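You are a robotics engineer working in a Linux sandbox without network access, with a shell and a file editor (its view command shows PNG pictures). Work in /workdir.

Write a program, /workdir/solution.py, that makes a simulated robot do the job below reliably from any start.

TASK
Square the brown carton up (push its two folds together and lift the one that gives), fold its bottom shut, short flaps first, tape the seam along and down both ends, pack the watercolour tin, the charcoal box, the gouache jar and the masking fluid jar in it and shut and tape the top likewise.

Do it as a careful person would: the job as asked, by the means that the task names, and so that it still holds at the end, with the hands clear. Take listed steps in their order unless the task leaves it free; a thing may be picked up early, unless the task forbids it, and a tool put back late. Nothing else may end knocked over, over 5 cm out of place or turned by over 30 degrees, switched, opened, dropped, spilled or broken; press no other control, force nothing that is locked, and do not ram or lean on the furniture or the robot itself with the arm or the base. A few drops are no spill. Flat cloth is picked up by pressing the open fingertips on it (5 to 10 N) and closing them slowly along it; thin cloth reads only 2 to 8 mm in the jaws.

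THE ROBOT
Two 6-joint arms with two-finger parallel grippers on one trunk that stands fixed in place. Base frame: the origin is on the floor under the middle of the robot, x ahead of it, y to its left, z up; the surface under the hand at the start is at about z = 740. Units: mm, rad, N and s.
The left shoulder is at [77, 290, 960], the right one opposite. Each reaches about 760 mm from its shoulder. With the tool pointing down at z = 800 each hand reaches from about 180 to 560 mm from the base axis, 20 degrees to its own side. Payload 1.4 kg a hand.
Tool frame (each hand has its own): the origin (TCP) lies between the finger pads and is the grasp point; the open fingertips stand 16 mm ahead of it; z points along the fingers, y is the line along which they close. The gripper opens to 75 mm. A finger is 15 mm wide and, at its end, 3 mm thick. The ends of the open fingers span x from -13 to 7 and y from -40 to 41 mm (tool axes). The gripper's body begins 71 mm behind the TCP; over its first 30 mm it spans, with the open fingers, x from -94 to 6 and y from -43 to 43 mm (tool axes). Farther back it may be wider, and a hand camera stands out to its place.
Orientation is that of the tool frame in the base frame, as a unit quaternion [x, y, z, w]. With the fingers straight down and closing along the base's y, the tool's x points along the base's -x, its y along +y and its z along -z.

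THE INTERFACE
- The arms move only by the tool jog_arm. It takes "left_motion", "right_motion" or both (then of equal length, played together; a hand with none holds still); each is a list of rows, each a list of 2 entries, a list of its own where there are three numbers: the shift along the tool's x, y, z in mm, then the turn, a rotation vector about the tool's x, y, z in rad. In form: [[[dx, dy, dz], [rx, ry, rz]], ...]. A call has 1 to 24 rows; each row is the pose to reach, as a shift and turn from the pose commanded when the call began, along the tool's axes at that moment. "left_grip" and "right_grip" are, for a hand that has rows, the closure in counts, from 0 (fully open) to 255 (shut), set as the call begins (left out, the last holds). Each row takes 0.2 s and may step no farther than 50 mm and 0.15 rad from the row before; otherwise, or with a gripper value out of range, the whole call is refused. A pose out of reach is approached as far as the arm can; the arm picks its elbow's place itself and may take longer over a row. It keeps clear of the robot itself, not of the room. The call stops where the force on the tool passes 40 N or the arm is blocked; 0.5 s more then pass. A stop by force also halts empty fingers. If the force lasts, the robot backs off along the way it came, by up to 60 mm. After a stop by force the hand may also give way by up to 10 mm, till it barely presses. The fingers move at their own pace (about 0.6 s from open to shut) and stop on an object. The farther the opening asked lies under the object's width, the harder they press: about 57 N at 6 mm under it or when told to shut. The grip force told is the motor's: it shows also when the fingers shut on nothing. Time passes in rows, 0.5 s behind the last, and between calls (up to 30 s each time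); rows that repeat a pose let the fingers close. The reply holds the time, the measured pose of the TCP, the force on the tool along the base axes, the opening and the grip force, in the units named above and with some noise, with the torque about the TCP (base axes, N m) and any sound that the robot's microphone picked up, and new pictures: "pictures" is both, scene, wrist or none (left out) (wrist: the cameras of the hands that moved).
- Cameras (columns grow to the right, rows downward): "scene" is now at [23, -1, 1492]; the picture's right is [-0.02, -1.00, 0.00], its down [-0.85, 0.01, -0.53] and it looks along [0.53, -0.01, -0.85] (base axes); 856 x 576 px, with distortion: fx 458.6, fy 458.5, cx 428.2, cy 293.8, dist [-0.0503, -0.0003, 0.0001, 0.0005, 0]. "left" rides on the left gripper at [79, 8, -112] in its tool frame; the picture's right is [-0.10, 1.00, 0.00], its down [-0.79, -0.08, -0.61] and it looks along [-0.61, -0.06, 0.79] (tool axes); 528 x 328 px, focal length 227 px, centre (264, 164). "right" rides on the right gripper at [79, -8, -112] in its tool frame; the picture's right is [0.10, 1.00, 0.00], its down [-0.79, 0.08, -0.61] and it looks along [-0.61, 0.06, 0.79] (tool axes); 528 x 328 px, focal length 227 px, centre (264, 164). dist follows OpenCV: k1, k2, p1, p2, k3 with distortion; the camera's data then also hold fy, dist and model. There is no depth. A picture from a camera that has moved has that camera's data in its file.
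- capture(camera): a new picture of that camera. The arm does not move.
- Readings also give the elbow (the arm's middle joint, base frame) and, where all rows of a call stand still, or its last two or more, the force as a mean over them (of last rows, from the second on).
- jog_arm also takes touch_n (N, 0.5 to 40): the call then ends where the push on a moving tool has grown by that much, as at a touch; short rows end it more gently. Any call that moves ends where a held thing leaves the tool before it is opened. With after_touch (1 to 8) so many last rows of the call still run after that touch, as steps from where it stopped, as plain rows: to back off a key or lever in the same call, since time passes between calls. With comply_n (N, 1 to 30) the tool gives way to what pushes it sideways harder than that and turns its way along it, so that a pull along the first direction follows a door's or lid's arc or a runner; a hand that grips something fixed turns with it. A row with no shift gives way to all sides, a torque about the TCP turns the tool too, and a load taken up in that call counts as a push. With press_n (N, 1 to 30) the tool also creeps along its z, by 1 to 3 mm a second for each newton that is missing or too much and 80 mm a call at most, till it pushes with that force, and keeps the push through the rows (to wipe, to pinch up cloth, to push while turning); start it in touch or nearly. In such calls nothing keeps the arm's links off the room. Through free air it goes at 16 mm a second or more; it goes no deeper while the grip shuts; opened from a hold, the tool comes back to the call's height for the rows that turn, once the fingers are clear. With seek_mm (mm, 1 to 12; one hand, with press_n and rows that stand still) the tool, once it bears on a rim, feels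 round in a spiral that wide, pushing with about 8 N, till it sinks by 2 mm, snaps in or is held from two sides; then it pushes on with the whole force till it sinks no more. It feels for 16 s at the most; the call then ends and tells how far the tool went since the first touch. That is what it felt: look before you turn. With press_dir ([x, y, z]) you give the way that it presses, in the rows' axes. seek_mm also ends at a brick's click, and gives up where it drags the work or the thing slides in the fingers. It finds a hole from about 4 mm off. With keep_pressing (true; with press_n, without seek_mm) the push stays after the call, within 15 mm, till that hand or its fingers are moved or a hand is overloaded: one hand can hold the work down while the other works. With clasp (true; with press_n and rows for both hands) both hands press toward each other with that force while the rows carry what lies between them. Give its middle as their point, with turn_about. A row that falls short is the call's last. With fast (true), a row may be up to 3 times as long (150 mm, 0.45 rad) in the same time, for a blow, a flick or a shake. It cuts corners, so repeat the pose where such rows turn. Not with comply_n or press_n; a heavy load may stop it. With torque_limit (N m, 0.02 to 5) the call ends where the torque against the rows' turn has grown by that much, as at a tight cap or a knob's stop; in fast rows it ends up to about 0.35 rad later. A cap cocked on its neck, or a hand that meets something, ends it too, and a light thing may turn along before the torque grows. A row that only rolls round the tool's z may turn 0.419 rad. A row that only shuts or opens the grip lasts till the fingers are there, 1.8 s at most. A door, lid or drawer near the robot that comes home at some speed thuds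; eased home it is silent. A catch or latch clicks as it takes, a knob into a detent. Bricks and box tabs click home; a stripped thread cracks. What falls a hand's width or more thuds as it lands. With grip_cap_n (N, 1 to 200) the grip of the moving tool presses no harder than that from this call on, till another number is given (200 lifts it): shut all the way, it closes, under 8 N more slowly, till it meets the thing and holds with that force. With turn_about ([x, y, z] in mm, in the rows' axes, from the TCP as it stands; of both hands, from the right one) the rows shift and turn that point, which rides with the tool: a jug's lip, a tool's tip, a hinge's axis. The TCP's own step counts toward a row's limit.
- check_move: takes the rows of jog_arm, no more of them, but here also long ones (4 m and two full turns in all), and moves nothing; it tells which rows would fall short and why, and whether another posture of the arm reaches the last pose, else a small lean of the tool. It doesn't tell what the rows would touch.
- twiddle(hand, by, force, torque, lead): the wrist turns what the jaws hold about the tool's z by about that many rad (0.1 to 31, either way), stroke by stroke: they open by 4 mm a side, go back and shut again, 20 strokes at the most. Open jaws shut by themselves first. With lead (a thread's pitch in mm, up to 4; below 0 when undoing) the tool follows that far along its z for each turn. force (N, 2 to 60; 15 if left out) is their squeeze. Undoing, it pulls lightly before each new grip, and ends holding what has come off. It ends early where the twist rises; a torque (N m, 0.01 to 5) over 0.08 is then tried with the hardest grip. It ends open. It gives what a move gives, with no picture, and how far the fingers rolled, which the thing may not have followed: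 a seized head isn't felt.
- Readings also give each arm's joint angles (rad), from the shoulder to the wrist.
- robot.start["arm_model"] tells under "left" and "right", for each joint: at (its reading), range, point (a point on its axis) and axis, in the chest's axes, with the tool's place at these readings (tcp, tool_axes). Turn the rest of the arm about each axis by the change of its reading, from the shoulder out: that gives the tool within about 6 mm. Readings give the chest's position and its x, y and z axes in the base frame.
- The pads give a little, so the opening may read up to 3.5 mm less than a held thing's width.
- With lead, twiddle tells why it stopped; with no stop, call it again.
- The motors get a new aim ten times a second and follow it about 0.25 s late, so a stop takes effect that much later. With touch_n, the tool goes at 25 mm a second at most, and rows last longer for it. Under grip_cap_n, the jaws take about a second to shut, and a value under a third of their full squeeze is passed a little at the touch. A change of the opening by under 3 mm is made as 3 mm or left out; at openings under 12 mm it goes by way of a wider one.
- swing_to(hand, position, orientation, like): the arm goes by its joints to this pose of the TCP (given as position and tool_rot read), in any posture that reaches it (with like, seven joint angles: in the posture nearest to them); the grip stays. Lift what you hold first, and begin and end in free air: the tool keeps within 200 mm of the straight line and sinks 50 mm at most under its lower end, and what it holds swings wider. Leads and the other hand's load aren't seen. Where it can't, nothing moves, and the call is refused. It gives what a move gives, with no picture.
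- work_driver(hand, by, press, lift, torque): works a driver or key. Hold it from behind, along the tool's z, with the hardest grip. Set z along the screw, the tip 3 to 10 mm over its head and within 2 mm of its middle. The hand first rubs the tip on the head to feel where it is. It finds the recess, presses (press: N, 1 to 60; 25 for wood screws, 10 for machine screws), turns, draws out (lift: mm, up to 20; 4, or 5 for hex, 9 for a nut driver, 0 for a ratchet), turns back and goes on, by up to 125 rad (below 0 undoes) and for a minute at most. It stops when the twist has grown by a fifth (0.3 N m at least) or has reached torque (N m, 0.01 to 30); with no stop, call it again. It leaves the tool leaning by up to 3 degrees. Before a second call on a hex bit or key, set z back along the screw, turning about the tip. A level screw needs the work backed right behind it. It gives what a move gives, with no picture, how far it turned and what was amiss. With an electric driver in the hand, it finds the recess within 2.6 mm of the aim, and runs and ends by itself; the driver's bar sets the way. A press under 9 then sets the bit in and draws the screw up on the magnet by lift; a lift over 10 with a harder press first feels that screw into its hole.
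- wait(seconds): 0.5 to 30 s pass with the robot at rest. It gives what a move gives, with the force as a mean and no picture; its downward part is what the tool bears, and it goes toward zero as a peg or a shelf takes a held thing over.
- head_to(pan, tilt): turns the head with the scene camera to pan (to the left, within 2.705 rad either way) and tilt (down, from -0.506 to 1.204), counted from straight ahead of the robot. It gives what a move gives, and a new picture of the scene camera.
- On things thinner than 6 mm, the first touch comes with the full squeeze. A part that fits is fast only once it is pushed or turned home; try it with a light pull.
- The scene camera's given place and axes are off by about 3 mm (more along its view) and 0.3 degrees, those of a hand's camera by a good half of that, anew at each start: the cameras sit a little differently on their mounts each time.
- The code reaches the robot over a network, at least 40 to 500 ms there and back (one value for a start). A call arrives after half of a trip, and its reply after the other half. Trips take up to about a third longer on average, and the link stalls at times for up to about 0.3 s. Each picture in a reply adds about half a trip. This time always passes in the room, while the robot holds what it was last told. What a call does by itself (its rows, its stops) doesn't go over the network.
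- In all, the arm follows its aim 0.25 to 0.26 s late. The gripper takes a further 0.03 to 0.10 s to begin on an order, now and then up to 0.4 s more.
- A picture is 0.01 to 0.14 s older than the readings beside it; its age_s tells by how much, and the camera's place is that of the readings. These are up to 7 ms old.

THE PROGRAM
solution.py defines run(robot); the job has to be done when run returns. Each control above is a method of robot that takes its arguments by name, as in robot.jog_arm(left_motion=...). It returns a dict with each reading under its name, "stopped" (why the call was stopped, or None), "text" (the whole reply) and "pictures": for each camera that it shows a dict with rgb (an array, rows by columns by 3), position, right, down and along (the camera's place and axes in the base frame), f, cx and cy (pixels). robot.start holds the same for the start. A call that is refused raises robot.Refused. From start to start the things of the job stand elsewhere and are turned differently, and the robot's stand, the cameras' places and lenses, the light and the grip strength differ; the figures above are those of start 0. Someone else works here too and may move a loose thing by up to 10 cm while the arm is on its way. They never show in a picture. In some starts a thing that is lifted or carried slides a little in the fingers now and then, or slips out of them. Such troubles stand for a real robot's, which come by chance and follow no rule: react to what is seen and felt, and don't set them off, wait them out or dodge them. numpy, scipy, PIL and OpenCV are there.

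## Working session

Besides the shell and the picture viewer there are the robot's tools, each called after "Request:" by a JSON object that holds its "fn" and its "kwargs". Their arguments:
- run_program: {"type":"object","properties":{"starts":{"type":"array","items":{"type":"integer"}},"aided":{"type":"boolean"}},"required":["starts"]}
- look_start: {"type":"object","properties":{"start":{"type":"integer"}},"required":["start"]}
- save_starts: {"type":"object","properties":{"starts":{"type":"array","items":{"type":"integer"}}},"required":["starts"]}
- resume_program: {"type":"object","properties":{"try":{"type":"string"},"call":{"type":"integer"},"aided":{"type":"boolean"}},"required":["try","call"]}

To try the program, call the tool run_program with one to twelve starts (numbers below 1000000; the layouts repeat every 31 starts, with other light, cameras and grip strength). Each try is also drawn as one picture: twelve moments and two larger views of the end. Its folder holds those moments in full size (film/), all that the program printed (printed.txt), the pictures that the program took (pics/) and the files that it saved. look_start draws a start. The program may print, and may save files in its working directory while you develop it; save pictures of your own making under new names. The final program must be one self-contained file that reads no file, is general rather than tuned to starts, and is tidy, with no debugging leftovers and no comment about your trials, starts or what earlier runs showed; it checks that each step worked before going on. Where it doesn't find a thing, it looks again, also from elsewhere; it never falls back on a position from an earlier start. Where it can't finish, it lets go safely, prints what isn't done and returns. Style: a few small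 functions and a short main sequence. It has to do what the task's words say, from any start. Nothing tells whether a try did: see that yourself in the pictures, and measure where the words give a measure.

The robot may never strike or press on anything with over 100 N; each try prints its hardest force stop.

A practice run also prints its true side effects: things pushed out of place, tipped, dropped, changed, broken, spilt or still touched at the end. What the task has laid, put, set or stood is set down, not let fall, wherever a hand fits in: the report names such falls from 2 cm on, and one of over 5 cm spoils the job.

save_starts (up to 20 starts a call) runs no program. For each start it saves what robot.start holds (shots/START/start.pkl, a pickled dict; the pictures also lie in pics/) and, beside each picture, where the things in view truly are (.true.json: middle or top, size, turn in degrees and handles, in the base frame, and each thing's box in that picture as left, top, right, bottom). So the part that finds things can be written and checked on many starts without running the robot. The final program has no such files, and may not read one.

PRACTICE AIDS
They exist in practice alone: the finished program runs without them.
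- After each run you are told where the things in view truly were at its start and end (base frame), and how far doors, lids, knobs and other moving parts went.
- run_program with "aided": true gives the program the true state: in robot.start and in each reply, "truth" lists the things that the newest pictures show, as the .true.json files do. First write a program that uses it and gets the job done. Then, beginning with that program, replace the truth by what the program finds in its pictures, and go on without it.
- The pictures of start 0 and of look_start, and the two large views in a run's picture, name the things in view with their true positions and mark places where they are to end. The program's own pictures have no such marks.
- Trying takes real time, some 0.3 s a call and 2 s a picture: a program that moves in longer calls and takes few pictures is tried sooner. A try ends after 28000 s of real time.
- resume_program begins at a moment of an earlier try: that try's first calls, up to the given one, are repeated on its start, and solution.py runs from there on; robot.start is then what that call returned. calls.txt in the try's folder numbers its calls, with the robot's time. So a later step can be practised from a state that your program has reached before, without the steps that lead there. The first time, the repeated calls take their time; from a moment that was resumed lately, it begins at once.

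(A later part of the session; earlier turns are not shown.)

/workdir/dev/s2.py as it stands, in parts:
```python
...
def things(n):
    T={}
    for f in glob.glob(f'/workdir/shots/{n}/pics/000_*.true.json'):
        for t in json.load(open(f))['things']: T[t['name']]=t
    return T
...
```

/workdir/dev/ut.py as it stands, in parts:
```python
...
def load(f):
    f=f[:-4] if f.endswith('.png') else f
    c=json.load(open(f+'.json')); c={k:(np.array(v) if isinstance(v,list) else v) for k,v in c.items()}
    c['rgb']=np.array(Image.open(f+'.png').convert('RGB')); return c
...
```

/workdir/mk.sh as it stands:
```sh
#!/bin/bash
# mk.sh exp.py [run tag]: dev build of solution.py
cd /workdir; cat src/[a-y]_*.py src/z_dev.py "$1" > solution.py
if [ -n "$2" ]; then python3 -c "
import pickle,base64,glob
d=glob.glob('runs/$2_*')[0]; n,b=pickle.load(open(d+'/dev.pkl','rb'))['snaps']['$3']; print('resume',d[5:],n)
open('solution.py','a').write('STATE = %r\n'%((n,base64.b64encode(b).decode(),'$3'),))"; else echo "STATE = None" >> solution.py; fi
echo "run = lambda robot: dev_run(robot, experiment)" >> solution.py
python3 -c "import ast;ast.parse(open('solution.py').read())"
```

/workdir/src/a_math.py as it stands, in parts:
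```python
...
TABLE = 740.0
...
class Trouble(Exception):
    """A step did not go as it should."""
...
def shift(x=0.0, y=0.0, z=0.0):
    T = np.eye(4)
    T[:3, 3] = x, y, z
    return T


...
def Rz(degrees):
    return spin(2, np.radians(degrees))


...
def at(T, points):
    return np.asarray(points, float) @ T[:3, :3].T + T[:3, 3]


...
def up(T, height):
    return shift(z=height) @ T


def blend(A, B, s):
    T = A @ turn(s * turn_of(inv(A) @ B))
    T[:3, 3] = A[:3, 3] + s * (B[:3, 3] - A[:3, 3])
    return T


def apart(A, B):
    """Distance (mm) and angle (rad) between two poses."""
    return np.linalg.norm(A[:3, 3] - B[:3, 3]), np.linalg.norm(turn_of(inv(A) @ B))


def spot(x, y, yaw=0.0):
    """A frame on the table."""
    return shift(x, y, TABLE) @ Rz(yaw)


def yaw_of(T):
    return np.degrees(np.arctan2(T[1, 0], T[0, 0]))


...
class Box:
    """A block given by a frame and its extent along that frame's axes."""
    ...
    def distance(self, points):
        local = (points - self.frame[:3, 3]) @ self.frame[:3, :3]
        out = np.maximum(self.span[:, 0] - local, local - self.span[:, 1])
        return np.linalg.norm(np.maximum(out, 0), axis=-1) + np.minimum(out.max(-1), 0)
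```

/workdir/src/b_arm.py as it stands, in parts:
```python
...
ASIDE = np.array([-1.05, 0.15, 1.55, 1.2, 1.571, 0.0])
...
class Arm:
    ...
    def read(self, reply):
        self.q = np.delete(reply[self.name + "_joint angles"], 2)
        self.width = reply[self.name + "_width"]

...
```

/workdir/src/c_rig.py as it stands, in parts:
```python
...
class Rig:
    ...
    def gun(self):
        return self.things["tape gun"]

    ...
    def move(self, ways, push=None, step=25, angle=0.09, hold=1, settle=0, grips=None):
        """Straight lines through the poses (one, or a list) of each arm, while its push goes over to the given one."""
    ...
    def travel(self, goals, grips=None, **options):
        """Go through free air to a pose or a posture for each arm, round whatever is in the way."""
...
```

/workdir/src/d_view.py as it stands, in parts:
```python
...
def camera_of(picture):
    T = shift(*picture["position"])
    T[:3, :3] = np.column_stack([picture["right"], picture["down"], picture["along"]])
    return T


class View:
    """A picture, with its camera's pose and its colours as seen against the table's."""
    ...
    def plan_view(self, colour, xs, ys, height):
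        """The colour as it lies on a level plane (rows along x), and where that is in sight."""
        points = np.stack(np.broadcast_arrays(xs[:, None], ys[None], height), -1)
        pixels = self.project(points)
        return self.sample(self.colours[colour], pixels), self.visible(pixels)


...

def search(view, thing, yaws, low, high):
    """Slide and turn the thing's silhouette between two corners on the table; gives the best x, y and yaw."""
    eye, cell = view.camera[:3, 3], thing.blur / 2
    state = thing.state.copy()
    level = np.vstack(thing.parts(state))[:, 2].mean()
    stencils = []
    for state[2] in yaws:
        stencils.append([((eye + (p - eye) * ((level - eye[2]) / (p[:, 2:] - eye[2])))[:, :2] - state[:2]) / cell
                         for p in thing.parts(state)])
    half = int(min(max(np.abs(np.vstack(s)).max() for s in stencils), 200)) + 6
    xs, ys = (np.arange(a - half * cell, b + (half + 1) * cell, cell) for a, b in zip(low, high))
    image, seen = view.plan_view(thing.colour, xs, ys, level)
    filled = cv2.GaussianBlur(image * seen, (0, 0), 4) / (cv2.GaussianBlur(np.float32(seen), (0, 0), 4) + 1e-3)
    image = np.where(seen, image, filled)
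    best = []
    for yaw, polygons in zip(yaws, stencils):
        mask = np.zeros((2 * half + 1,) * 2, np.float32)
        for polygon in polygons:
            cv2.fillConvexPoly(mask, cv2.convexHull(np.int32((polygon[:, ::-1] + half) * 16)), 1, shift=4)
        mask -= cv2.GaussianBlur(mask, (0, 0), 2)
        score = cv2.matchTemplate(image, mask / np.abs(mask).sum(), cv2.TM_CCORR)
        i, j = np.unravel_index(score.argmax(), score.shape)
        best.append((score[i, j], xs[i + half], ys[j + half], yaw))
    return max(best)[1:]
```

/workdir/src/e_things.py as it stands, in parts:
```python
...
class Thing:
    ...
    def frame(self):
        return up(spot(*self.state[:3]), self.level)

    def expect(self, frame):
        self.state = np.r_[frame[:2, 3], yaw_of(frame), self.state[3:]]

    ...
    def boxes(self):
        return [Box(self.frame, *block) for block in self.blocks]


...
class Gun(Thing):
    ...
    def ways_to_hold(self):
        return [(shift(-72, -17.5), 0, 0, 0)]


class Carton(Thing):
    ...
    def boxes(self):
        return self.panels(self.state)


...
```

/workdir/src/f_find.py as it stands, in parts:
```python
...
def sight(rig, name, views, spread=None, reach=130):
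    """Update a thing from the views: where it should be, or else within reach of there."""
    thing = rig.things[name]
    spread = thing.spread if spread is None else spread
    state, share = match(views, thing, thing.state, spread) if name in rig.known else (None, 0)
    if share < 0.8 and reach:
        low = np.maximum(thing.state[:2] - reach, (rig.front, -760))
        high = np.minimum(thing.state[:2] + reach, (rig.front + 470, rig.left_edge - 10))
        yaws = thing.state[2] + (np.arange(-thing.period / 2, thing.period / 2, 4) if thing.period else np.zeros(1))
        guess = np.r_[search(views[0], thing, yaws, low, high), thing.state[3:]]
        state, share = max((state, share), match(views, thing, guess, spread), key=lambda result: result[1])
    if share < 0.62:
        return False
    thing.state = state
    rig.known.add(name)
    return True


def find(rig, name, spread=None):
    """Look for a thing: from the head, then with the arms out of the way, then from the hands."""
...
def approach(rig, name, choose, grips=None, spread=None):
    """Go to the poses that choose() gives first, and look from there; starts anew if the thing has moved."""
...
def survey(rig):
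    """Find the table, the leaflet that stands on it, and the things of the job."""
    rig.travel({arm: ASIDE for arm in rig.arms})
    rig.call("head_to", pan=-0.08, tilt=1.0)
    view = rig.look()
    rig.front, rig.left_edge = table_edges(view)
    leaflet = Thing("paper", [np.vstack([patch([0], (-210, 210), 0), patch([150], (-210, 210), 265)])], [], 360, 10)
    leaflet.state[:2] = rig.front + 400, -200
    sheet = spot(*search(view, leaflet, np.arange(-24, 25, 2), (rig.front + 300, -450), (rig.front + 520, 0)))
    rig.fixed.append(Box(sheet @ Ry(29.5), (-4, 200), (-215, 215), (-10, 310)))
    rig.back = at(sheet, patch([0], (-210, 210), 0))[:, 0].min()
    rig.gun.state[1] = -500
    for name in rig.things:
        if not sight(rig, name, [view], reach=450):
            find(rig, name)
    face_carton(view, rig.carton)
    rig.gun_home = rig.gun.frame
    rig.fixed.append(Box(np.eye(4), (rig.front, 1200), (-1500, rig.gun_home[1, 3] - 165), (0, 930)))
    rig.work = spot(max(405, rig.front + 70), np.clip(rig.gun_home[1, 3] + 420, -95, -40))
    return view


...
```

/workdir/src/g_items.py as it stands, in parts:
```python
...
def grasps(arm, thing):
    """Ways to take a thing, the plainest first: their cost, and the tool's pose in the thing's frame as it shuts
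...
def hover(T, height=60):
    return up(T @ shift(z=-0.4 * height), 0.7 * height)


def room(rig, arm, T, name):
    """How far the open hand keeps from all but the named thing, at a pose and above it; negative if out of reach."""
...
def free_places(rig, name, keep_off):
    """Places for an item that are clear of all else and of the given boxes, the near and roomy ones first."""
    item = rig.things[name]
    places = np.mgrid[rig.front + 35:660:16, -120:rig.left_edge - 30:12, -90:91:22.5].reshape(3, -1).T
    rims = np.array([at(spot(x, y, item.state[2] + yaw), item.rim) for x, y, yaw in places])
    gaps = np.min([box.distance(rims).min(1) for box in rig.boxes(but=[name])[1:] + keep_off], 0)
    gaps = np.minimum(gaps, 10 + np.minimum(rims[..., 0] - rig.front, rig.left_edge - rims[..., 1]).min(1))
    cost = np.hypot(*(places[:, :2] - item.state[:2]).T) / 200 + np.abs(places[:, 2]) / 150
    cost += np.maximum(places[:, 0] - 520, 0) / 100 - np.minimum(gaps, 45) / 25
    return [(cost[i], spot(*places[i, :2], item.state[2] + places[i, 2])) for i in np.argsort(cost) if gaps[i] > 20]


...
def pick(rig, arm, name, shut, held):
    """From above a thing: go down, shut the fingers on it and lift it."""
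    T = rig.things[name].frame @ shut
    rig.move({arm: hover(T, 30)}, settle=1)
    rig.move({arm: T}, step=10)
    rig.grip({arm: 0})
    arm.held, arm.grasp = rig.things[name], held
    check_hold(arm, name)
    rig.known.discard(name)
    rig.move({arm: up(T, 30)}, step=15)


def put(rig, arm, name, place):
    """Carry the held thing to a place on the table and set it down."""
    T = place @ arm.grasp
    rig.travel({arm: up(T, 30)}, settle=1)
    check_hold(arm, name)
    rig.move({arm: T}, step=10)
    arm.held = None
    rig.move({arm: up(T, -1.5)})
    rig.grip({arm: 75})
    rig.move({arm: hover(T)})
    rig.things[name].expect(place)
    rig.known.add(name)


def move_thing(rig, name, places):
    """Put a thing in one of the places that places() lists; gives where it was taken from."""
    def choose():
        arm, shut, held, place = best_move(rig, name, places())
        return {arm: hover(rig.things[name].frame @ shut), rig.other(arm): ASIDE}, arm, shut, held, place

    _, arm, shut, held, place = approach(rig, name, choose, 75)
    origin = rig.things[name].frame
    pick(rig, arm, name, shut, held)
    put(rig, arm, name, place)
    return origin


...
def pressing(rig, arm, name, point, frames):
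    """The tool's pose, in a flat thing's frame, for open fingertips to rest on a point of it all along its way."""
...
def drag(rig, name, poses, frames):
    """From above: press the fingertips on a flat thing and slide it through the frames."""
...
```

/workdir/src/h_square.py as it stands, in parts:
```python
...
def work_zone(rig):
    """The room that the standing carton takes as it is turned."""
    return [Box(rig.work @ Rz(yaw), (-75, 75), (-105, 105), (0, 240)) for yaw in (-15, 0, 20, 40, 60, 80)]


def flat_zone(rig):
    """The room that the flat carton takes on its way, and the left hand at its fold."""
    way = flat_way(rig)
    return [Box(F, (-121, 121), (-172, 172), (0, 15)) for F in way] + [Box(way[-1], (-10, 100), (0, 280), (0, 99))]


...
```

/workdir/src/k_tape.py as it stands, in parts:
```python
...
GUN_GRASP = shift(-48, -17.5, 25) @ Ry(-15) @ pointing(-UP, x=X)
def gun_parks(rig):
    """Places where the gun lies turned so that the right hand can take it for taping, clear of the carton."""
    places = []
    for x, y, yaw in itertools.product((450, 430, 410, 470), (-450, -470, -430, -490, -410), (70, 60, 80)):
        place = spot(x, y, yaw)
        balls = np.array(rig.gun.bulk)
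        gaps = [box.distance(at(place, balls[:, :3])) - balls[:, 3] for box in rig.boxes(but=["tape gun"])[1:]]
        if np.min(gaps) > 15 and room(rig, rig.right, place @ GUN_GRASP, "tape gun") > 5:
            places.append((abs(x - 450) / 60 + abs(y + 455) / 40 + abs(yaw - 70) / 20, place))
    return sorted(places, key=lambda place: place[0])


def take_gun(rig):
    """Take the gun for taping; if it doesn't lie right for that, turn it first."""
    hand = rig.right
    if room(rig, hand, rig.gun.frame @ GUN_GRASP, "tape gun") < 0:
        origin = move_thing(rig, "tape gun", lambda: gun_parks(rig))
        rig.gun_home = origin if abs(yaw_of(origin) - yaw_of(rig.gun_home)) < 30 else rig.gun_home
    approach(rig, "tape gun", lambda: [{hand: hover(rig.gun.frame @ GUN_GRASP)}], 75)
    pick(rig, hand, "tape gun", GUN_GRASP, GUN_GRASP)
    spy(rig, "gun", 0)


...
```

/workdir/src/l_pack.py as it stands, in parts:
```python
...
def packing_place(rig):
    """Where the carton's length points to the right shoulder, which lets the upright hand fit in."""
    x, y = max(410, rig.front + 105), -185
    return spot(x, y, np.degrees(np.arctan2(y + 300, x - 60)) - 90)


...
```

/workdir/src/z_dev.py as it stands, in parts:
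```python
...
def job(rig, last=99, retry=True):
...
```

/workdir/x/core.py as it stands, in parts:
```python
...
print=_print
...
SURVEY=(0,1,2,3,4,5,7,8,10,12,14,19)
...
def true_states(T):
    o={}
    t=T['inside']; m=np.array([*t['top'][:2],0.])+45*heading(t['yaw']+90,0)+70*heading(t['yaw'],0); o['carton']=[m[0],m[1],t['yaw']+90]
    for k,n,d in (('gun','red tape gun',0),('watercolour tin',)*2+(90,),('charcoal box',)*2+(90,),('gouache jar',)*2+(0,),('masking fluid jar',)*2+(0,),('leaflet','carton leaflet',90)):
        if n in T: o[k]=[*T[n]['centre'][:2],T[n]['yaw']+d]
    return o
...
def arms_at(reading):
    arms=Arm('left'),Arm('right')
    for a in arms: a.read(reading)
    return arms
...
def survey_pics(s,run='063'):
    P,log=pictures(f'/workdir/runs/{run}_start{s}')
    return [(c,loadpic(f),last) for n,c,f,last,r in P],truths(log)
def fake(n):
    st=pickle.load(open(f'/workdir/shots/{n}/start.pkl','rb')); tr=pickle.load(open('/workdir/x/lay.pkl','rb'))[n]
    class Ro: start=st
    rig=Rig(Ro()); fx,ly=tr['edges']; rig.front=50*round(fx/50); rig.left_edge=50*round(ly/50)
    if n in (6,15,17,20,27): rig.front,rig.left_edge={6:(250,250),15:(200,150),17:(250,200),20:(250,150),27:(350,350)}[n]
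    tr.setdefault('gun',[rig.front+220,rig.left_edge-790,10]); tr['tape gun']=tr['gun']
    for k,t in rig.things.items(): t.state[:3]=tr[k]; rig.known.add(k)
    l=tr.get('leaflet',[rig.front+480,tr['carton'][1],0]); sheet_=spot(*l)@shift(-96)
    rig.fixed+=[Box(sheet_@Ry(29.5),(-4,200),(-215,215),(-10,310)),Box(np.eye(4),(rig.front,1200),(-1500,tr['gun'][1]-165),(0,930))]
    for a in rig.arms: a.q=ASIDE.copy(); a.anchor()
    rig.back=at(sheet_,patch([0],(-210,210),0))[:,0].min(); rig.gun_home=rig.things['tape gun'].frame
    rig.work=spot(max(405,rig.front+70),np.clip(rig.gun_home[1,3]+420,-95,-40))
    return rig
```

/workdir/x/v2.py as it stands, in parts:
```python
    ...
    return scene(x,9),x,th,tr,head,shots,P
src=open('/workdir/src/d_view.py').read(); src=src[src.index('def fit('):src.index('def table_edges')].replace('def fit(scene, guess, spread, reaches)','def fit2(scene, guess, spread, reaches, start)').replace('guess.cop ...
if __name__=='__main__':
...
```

```bash
cd /workdir; python3 - <<'E'
p='src/g_items.py'; s=open(p).read()
s=s.replace("rig.move({arm: up(T, 30)}, step=15)","rig.move({arm: hover(T, 35)}, step=15)").replace("rig.travel({arm: up(T, 30)}, settle=1)","rig.travel({arm: hover(T, 35)}, settle=1)")
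open(p,'w').write(s)
p='src/d_view.py'; s=open(p).read()
s=s.replace('''def search(view''','''def clutter_edge(view, front, start):
    """The y, to the right of a start, at which the wooden things on the table begin."""
    ys = np.arange(start, start - 200, -4.0)
    wood = view.plan_view("card", np.arange(front + 60, front + 380, 4.0), ys, TABLE)[0] > 0.5
    return ys[np.argmax(np.r_[wood.mean(0)[:-1] > 0.12, True])]


def search(view''')
open(p,'w').write(s)
p='src/f_find.py'; s=open(p).read()
s=s.replace("""    rig.fixed.append(Box(np.eye(4), (rig.front, 1200), (-1500, rig.gun_home[1, 3] - 165), (0, 930)))
""","""    clutter = clutter_edge(view, rig.front, rig.gun_home[1, 3] - 135)
    rig.fixed.append(Box(np.eye(4), (rig.front + 85, 1200), (-1500, clutter + 15), (0, 930)))
""").replace("max(405, rig.front + 70)","max(410, rig.front + 70)")
open(p,'w').write(s)
p='x/core.py'; s=open(p).read()
s=s.replace("Box(np.eye(4),(rig.front,1200),(-1500,tr['gun'][1]-165),(0,930))","Box(np.eye(4),(rig.front+85,1200),(-1500,rig.left_edge-960),(0,930))").replace("max(405,","max(410,")
open(p,'w').write(s)
p='src/k_tape.py'; s=open(p).read()
a=s.index('    places = []'); b=s.index('def take_gun')
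s=s[:a]+'''    boxes = rig.boxes(but=["tape gun"])[1:] + [Box(rig.work @ Rz(55), (-160, 0), (-235, -100), (0, 200))]
    balls, places = np.array(rig.gun.bulk), []
    for x, y, yaw in itertools.product(range(390, 471, 20), range(-510, -400, 20), (50, 60, 70)):
        place = spot(x, y, yaw)
        gap = min((box.distance(at(place, balls[:, :3])) - balls[:, 3]).min() for box in boxes)
        if gap > 0 and x > rig.front + 55 and room(rig, rig.right, place @ GUN_GRASP, "tape gun") > 5:
            places.append((abs(x - 430) / 80 + abs(yaw - 60) / 30 - min(gap, 35) / 20, place))
    return sorted(places, key=lambda place: place[0])


'''+s[b:]
open(p,'w').write(s)
p='src/e_things.py'; s=open(p).read()
s=s.replace("return [(shift(-72, -17.5), 0, 0, 0)]","return [(shift(-72, -17.5), 0, 0, 0), (shift(-52, -17.5), 0.3, 0, 0)]")
open(p,'w').write(s)
E
cd x; python3 - <<'E'
from core import *
for s in SURVEY:
    P,T=survey_pics(s); c,pic,last=[p for p in P if p[0]=='scene'][0]
    v=View(pic,camera_of(pic),arms_at(last)); L=pickle.load(open('lay.pkl','rb'))[s]
    le=50*round(L['edges'][1]/50); fr=50*round(L['edges'][0]/50); g=true_states(T)['gun']
    print(s,clutter_edge(v,fr,g[1]-135)-le,end=' | ')
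print()
for n in (3,15,11):
    rig=fake(n); name='watercolour tin'; it=rig.things[name]
    for arm in rig.arms:
        G=[(round(c,2),round(room(rig,arm,it.frame@sh,name)),np.round(sh[:3,3]),np.round((it.frame@sh)[:3,2],2)) for c,sh,h in grasps(arm,it)]
        ok=[g for g in G if g[1]>-1]; print(n,arm.name,len(G),len(ok),ok[:2], sorted(G,key=lambda g:-g[1])[:1])
    F=free_places(rig,name,work_zone(rig)+flat_zone(rig)); print(len(F),[(round(c,1),np.round(f[:2,3]),round(yaw_of(f))) for c,f in F[:6]])
E
```

```text
0 -981.0 | 1 -984.0 | 2 -978.0 | 3 -980.0 | 4 -961.0 | 5 -970.0 | 7 -983.0 | 8 -971.0 | 10 -979.0 | 12 -968.0 | 14 -968.0 | 19 -973.0 | 
3 left 1200 592 [(0.0, 30, array([ 0.,  0., 20.]), array([ 0.,  0., -1.])), (0.0, 24, array([ 0.,  0., 20.]), array([ 0.,  0., -1.]))] [(3.58, 50, array([38., -0., 21.]), array([-0.1, -0.2, -1. ]))]
3 right 1200 450 [(0.0, 30, array([ 0.,  0., 20.]), array([ 0.,  0., -1.])), (0.3, 30, array([ 0.,  0., 21.]), array([ 0.2,  0.1, -1. ]))] [(5.08, 57, array([38.,  0., 29.]), array([ 0.1,  0.5, -0.9]))]
1 [(np.float64(2.5), array([651.,  72.]), -18)]
15 left 1200 265 [(0.6, 0, array([ 0.,  0., 21.]), array([-0.1, -0.4, -0.9])), (0.8, 0, array([20., -0., 21.]), array([-0.1, -0.2, -1. ]))] [(3.24, 35, array([20.,  0., 31.]), array([-0.3, -0.1, -0.9]))]
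15 right 1200 309 [(0.0, 12, array([ 0.,  0., 20.]), array([ 0.,  0., -1.])), (0.3, 9, array([ 0.,  0., 21.]), array([ 0.1,  0.2, -1. ]))] [(3.32, 36, array([38.,  0., 28.]), array([-0.2,  0.1, -1. ]))]
427 [(np.float64(0.9), array([587.,  48.]), 77), (np.float64(1.0), array([603.,  36.]), 77), (np.float64(1.0), array([603.,  48.]), 77), (np.float64(1.1), array([587.,  48.]), 100), (np.float64(1.1), array([603., -12.]), 100), (np.float64(1.1), array([603.,   0.]), 100)]
11 left 1200 0 [] [(0.0, -99, array([ 0.,  0., 20.]), array([ 0.,  0., -1.]))]
11 right 1200 0 [] [(0.0, -99, array([ 0.,  0., 20.]), array([ 0.,  0., -1.]))]
211 [(np.float64(-0.1), array([641., 108.]), -119), (np.float64(-0.1), array([657., 120.]), -119), (np.float64(-0.1), array([657., 132.]), -119), (np.float64(-0.1), array([657., 108.]), -119), (np.float64(-0.0), array([641.,  96.]), -119), (np.float64(-0.0), array([657.,  96.]), -119)]
```

```bash
cd /workdir; python3 - <<'E'
p='src/g_items.py'; s=open(p).read()
s=s.replace("""    gaps = np.min([box.distance(rims).min(1) for box in rig.boxes(but=[name])[1:] + keep_off], 0)
    gaps = np.minimum(gaps, 10 + np.minimum(rims[..., 0] - rig.front, rig.left_edge - rims[..., 1]).min(1))
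""","""    gaps = [box.distance(rims).min(1) + 5 * (box in keep_off) for box in rig.boxes(but=[name])[1:] + keep_off]
    gaps = np.min(gaps + [14 + np.minimum(rims[..., 0] - rig.front, rig.left_edge - rims[..., 1]).min(1)], 0)
""")
s=s.replace("""    _, arm, shut, held, place = approach(rig, name, choose, 75)
    origin = rig.things[name].frame
""","""    thing = rig.things[name]
    if not any(room(rig, arm, thing.frame @ shut, name) > -1 for arm in rig.arms for _, shut, _ in grasps(arm, thing)):
        pull_near(rig, name)
    _, arm, shut, held, place = approach(rig, name, choose, 75)
    origin = thing.frame
""").replace("hover(rig.things[name].frame @ shut), rig.other","hover(thing.frame @ shut), rig.other")
s+='''def pull_near(rig, name):
    """Slide a flat item that no hand can take toward the left shoulder."""
    item, hand = rig.things[name], rig.left

    def choose():
        for _, place in free_places(rig, name, []):
            frames = [blend(item.frame, place, s) for s in np.linspace(0, 1, 8)]
            rims = np.vstack([at(F, item.rim) for F in frames[1:]])
            if (np.hypot(*(place[:2, 3] - (60, 300))) < 500 and apart(place, item.frame)[1] < 0.1
                    and min(box.distance(rims).min() for box in rig.boxes(but=[name])[1:]) > 8):
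                T = pressing(rig, hand, name, (0, 0, item.height), frames)
                return {hand: hover(item.frame @ T), rig.right: ASIDE}, {hand: T}, frames
        raise Trouble(f"the {name} can't be slid within reach")

    if not item.period:
        raise Trouble(f"no hand reaches the {name}")
    drag(rig, name, *approach(rig, name, choose, 20)[1:])
    find(rig, name)


'''
open(p,'w').write(s)
for p in ('src/f_find.py','x/core.py'):
    s=open(p).read(); s=s.replace("+ 420, -95, -40","+ 420, -125, -40").replace("+420,-95,-40","+420,-125,-40"); open(p,'w').write(s)
E
tail -c 1200 src/g_items.py | head -20; cat > x/dryall.sh <<'E'
cd /workdir/x; python3 dry2.py $(seq 0 2 30) > /tmp/d0 2>&1 & python3 dry2.py $(seq 1 2 30) > /tmp/d1 2>&1; wait; sort -n /tmp/d0 /tmp/d1 | sed 's/[0-9]* lay_tape r trunk ([^)]*);*//g; s/[0-9]* p[a-z]* r kit ([^)]*);*//g' | cut -c1-330
E
bash x/dryall.sh
```

```text
t.fromkeys(poses, -6 * UP), hold=2)
    rig.move({arm: [F @ T for F in frames] for arm, T in poses.items()}, step=14, angle=0.06, settle=1)
    rig.relax({arm: hover(frames[-1] @ T) for arm, T in poses.items()})
    rig.things[name].expect(frames[-1])
def pull_near(rig, name):
    """Slide a flat item that no hand can take toward the left shoulder."""
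    item, hand = rig.things[name], rig.left

    def choose():
        for _, place in free_places(rig, name, []):
            frames = [blend(item.frame, place, s) for s in np.linspace(0, 1, 8)]
            rims = np.vstack([at(F, item.rim) for F in frames[1:]])
            if (np.hypot(*(place[:2, 3] - (60, 300))) < 500 and apart(place, item.frame)[1] < 0.1
                    and min(box.distance(rims).min() for box in rig.boxes(but=[name])[1:]) > 8):
                T = pressing(rig, hand, name, (0, 0, item.height), frames)
                return {hand: hover(item.frame @ T), rig.right: ASIDE}, {hand: T}, frames
        raise Trouble(f"the {name} can't be slid within reach")

    if not item.period:
        raise Trouble(f"no hand reaches the {name}")
0 t=907 cpu 19 1 square_up r tape  (-1, [408, -359, 761]); 18 carry l trunk (-23, [286, -15, 834]); 
1 t=918 cpu 19 18 carry l trunk (-23, [286, 11, 834]); 
2 t=874 cpu 16 18 carry l trunk (-23, [286, -44, 834]); 18 lay_tape r leaflet (1, [598, -251, 1011]); 
3 t=12 cpu 8 FAIL 1 ('no hand can move the watercolour tin', ['square_up', 'place_flat', 'clear', 'attempt', 'move_thing', 'approach', 'choose', 'best_move'])
4 t=898 cpu 18 18 carry l trunk (-23, [286, -44, 834]); 
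5 t=921 cpu 21 18 carry l trunk (-23, [286, -44, 834]); 
6 t=894 cpu 17 18 carry l trunk (-23, [286, -20, 834]); 
7 t=929 cpu 20 18 carry l trunk (-23, [286, -44, 834]); 
8 t=949 cpu 20 18 carry l trunk (-13, [296, -44, 834]); 
9 t=901 cpu 19 18 carry l trunk (-23, [286, 30, 834]); 
10 t=905 cpu 20 18 carry l trunk (-23, [286, -7, 834]); 
11 t=554 cpu 14 FAIL 13 ('no hand reaches the gouache jar', ['pack', 'approach', 'choose', 'move_thing', 'pull_near'])
12 t=887 cpu 19 1 <lambda> r tape  (-6, [410, -406, 769]); 1 square_up r tape  (-13, [410, -404, 761]); 18 carry l trunk (-23, [286, -44, 834]); 
13 t=923 cpu 21 1 <lambda> r tape  (-3, [410, -411, 769]); 1 square_up r tape  (-8, [410, -409, 761]); 18 carry l trunk (-23, [286, -44, 834]); 
14 t=897 cpu 18 18 carry l trunk (-23, [286, -10, 834]); 
15 t=960 cpu 24 18 carry l trunk (-23, [286, -44, 834]); 
16 t=928 cpu 19 18 carry l trunk (-13, [296, -44, 834]); 
17 t=958 cpu 25 18 carry l trunk (-23, [286, -8, 834]); 
18 t=945 cpu 20 18 carry l trunk (-13, [296, -44, 834]); 
19 t=922 cpu 23 1 square_up r tape  (-3, [410, -303, 761]); 18 carry l trunk (-23, [286, 40, 834]); 
20 t=926 cpu 20 14 travel r slack (0.03, [355, -183, 1005]); 18 carry l trunk (-23, [286, -44, 834]); 
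21 t=949 cpu 24 1 <lambda> r tape  (-5, [410, -305, 769]); 1 square_up r tape  (-11, [410, -303, 761]); 18 carry l trunk (-23, [286, 40, 834]); 
22 t=957 cpu 21 18 carry l trunk (-13, [296, -44, 834]); 
23 t=931 cpu 19 18 carry l trunk (-13, [296, -39, 834]); 
24 t=881 cpu 15 14 pick l leaflet (4, [692, 26, 791]); 18 carry l trunk (-23, [286, -39, 834]); 
25 t=866 cpu 16 18 carry l trunk (-23, [286, -39, 834]); 
26 t=915 cpu 19 18 carry l trunk (-23, [286, 40, 834]); 
27 t=872 cpu 16 18 carry l trunk (-13, [296, 40, 834]); 
28 t=972 cpu 22 1 <lambda> r tape  (-3, [410, -335, 769]); 1 square_up r tape  (-8, [410, -333, 761]); 18 carry l trunk (-23, [286, 10, 834]); 
29 t=901 cpu 19 18 carry l trunk (-23, [286, -39, 834]); 
30 t=911 cpu 18 18 carry l trunk (-13, [296, -44, 834]); 
```

```bash
cd /workdir; python3 - <<'E'
p='src/g_items.py'; s=open(p).read()
s=s.replace("expect(frames[-1])\ndef","expect(frames[-1])\n\n\ndef"); open(p,'w').write(s)
p='src/h_square.py'; s=open(p).read()
s=s.replace('''    """The room that the standing carton takes as it is turned."""
    return [Box(rig.work @ Rz(yaw), (-75, 75), (-105, 105), (0, 240)) for yaw in (-15, 0, 20, 40, 60, 80)]''','''    """The room that the standing carton takes as it is turned, and the far corner that it will put out of reach."""
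    corner = Box(np.eye(4), (690, 1000), (-400, 0), (0, 999))
    return [Box(rig.work @ Rz(yaw), (-75, 75), (-105, 105), (0, 240)) for yaw in (-15, 0, 20, 40, 60, 80)] + [corner]''')
open(p,'w').write(s)
E
cat > x/all.py <<'E'
def experiment(rig):
    job(rig, 99, retry=False)
E
./mk.sh x/all.py
```

```text
(no output)
```

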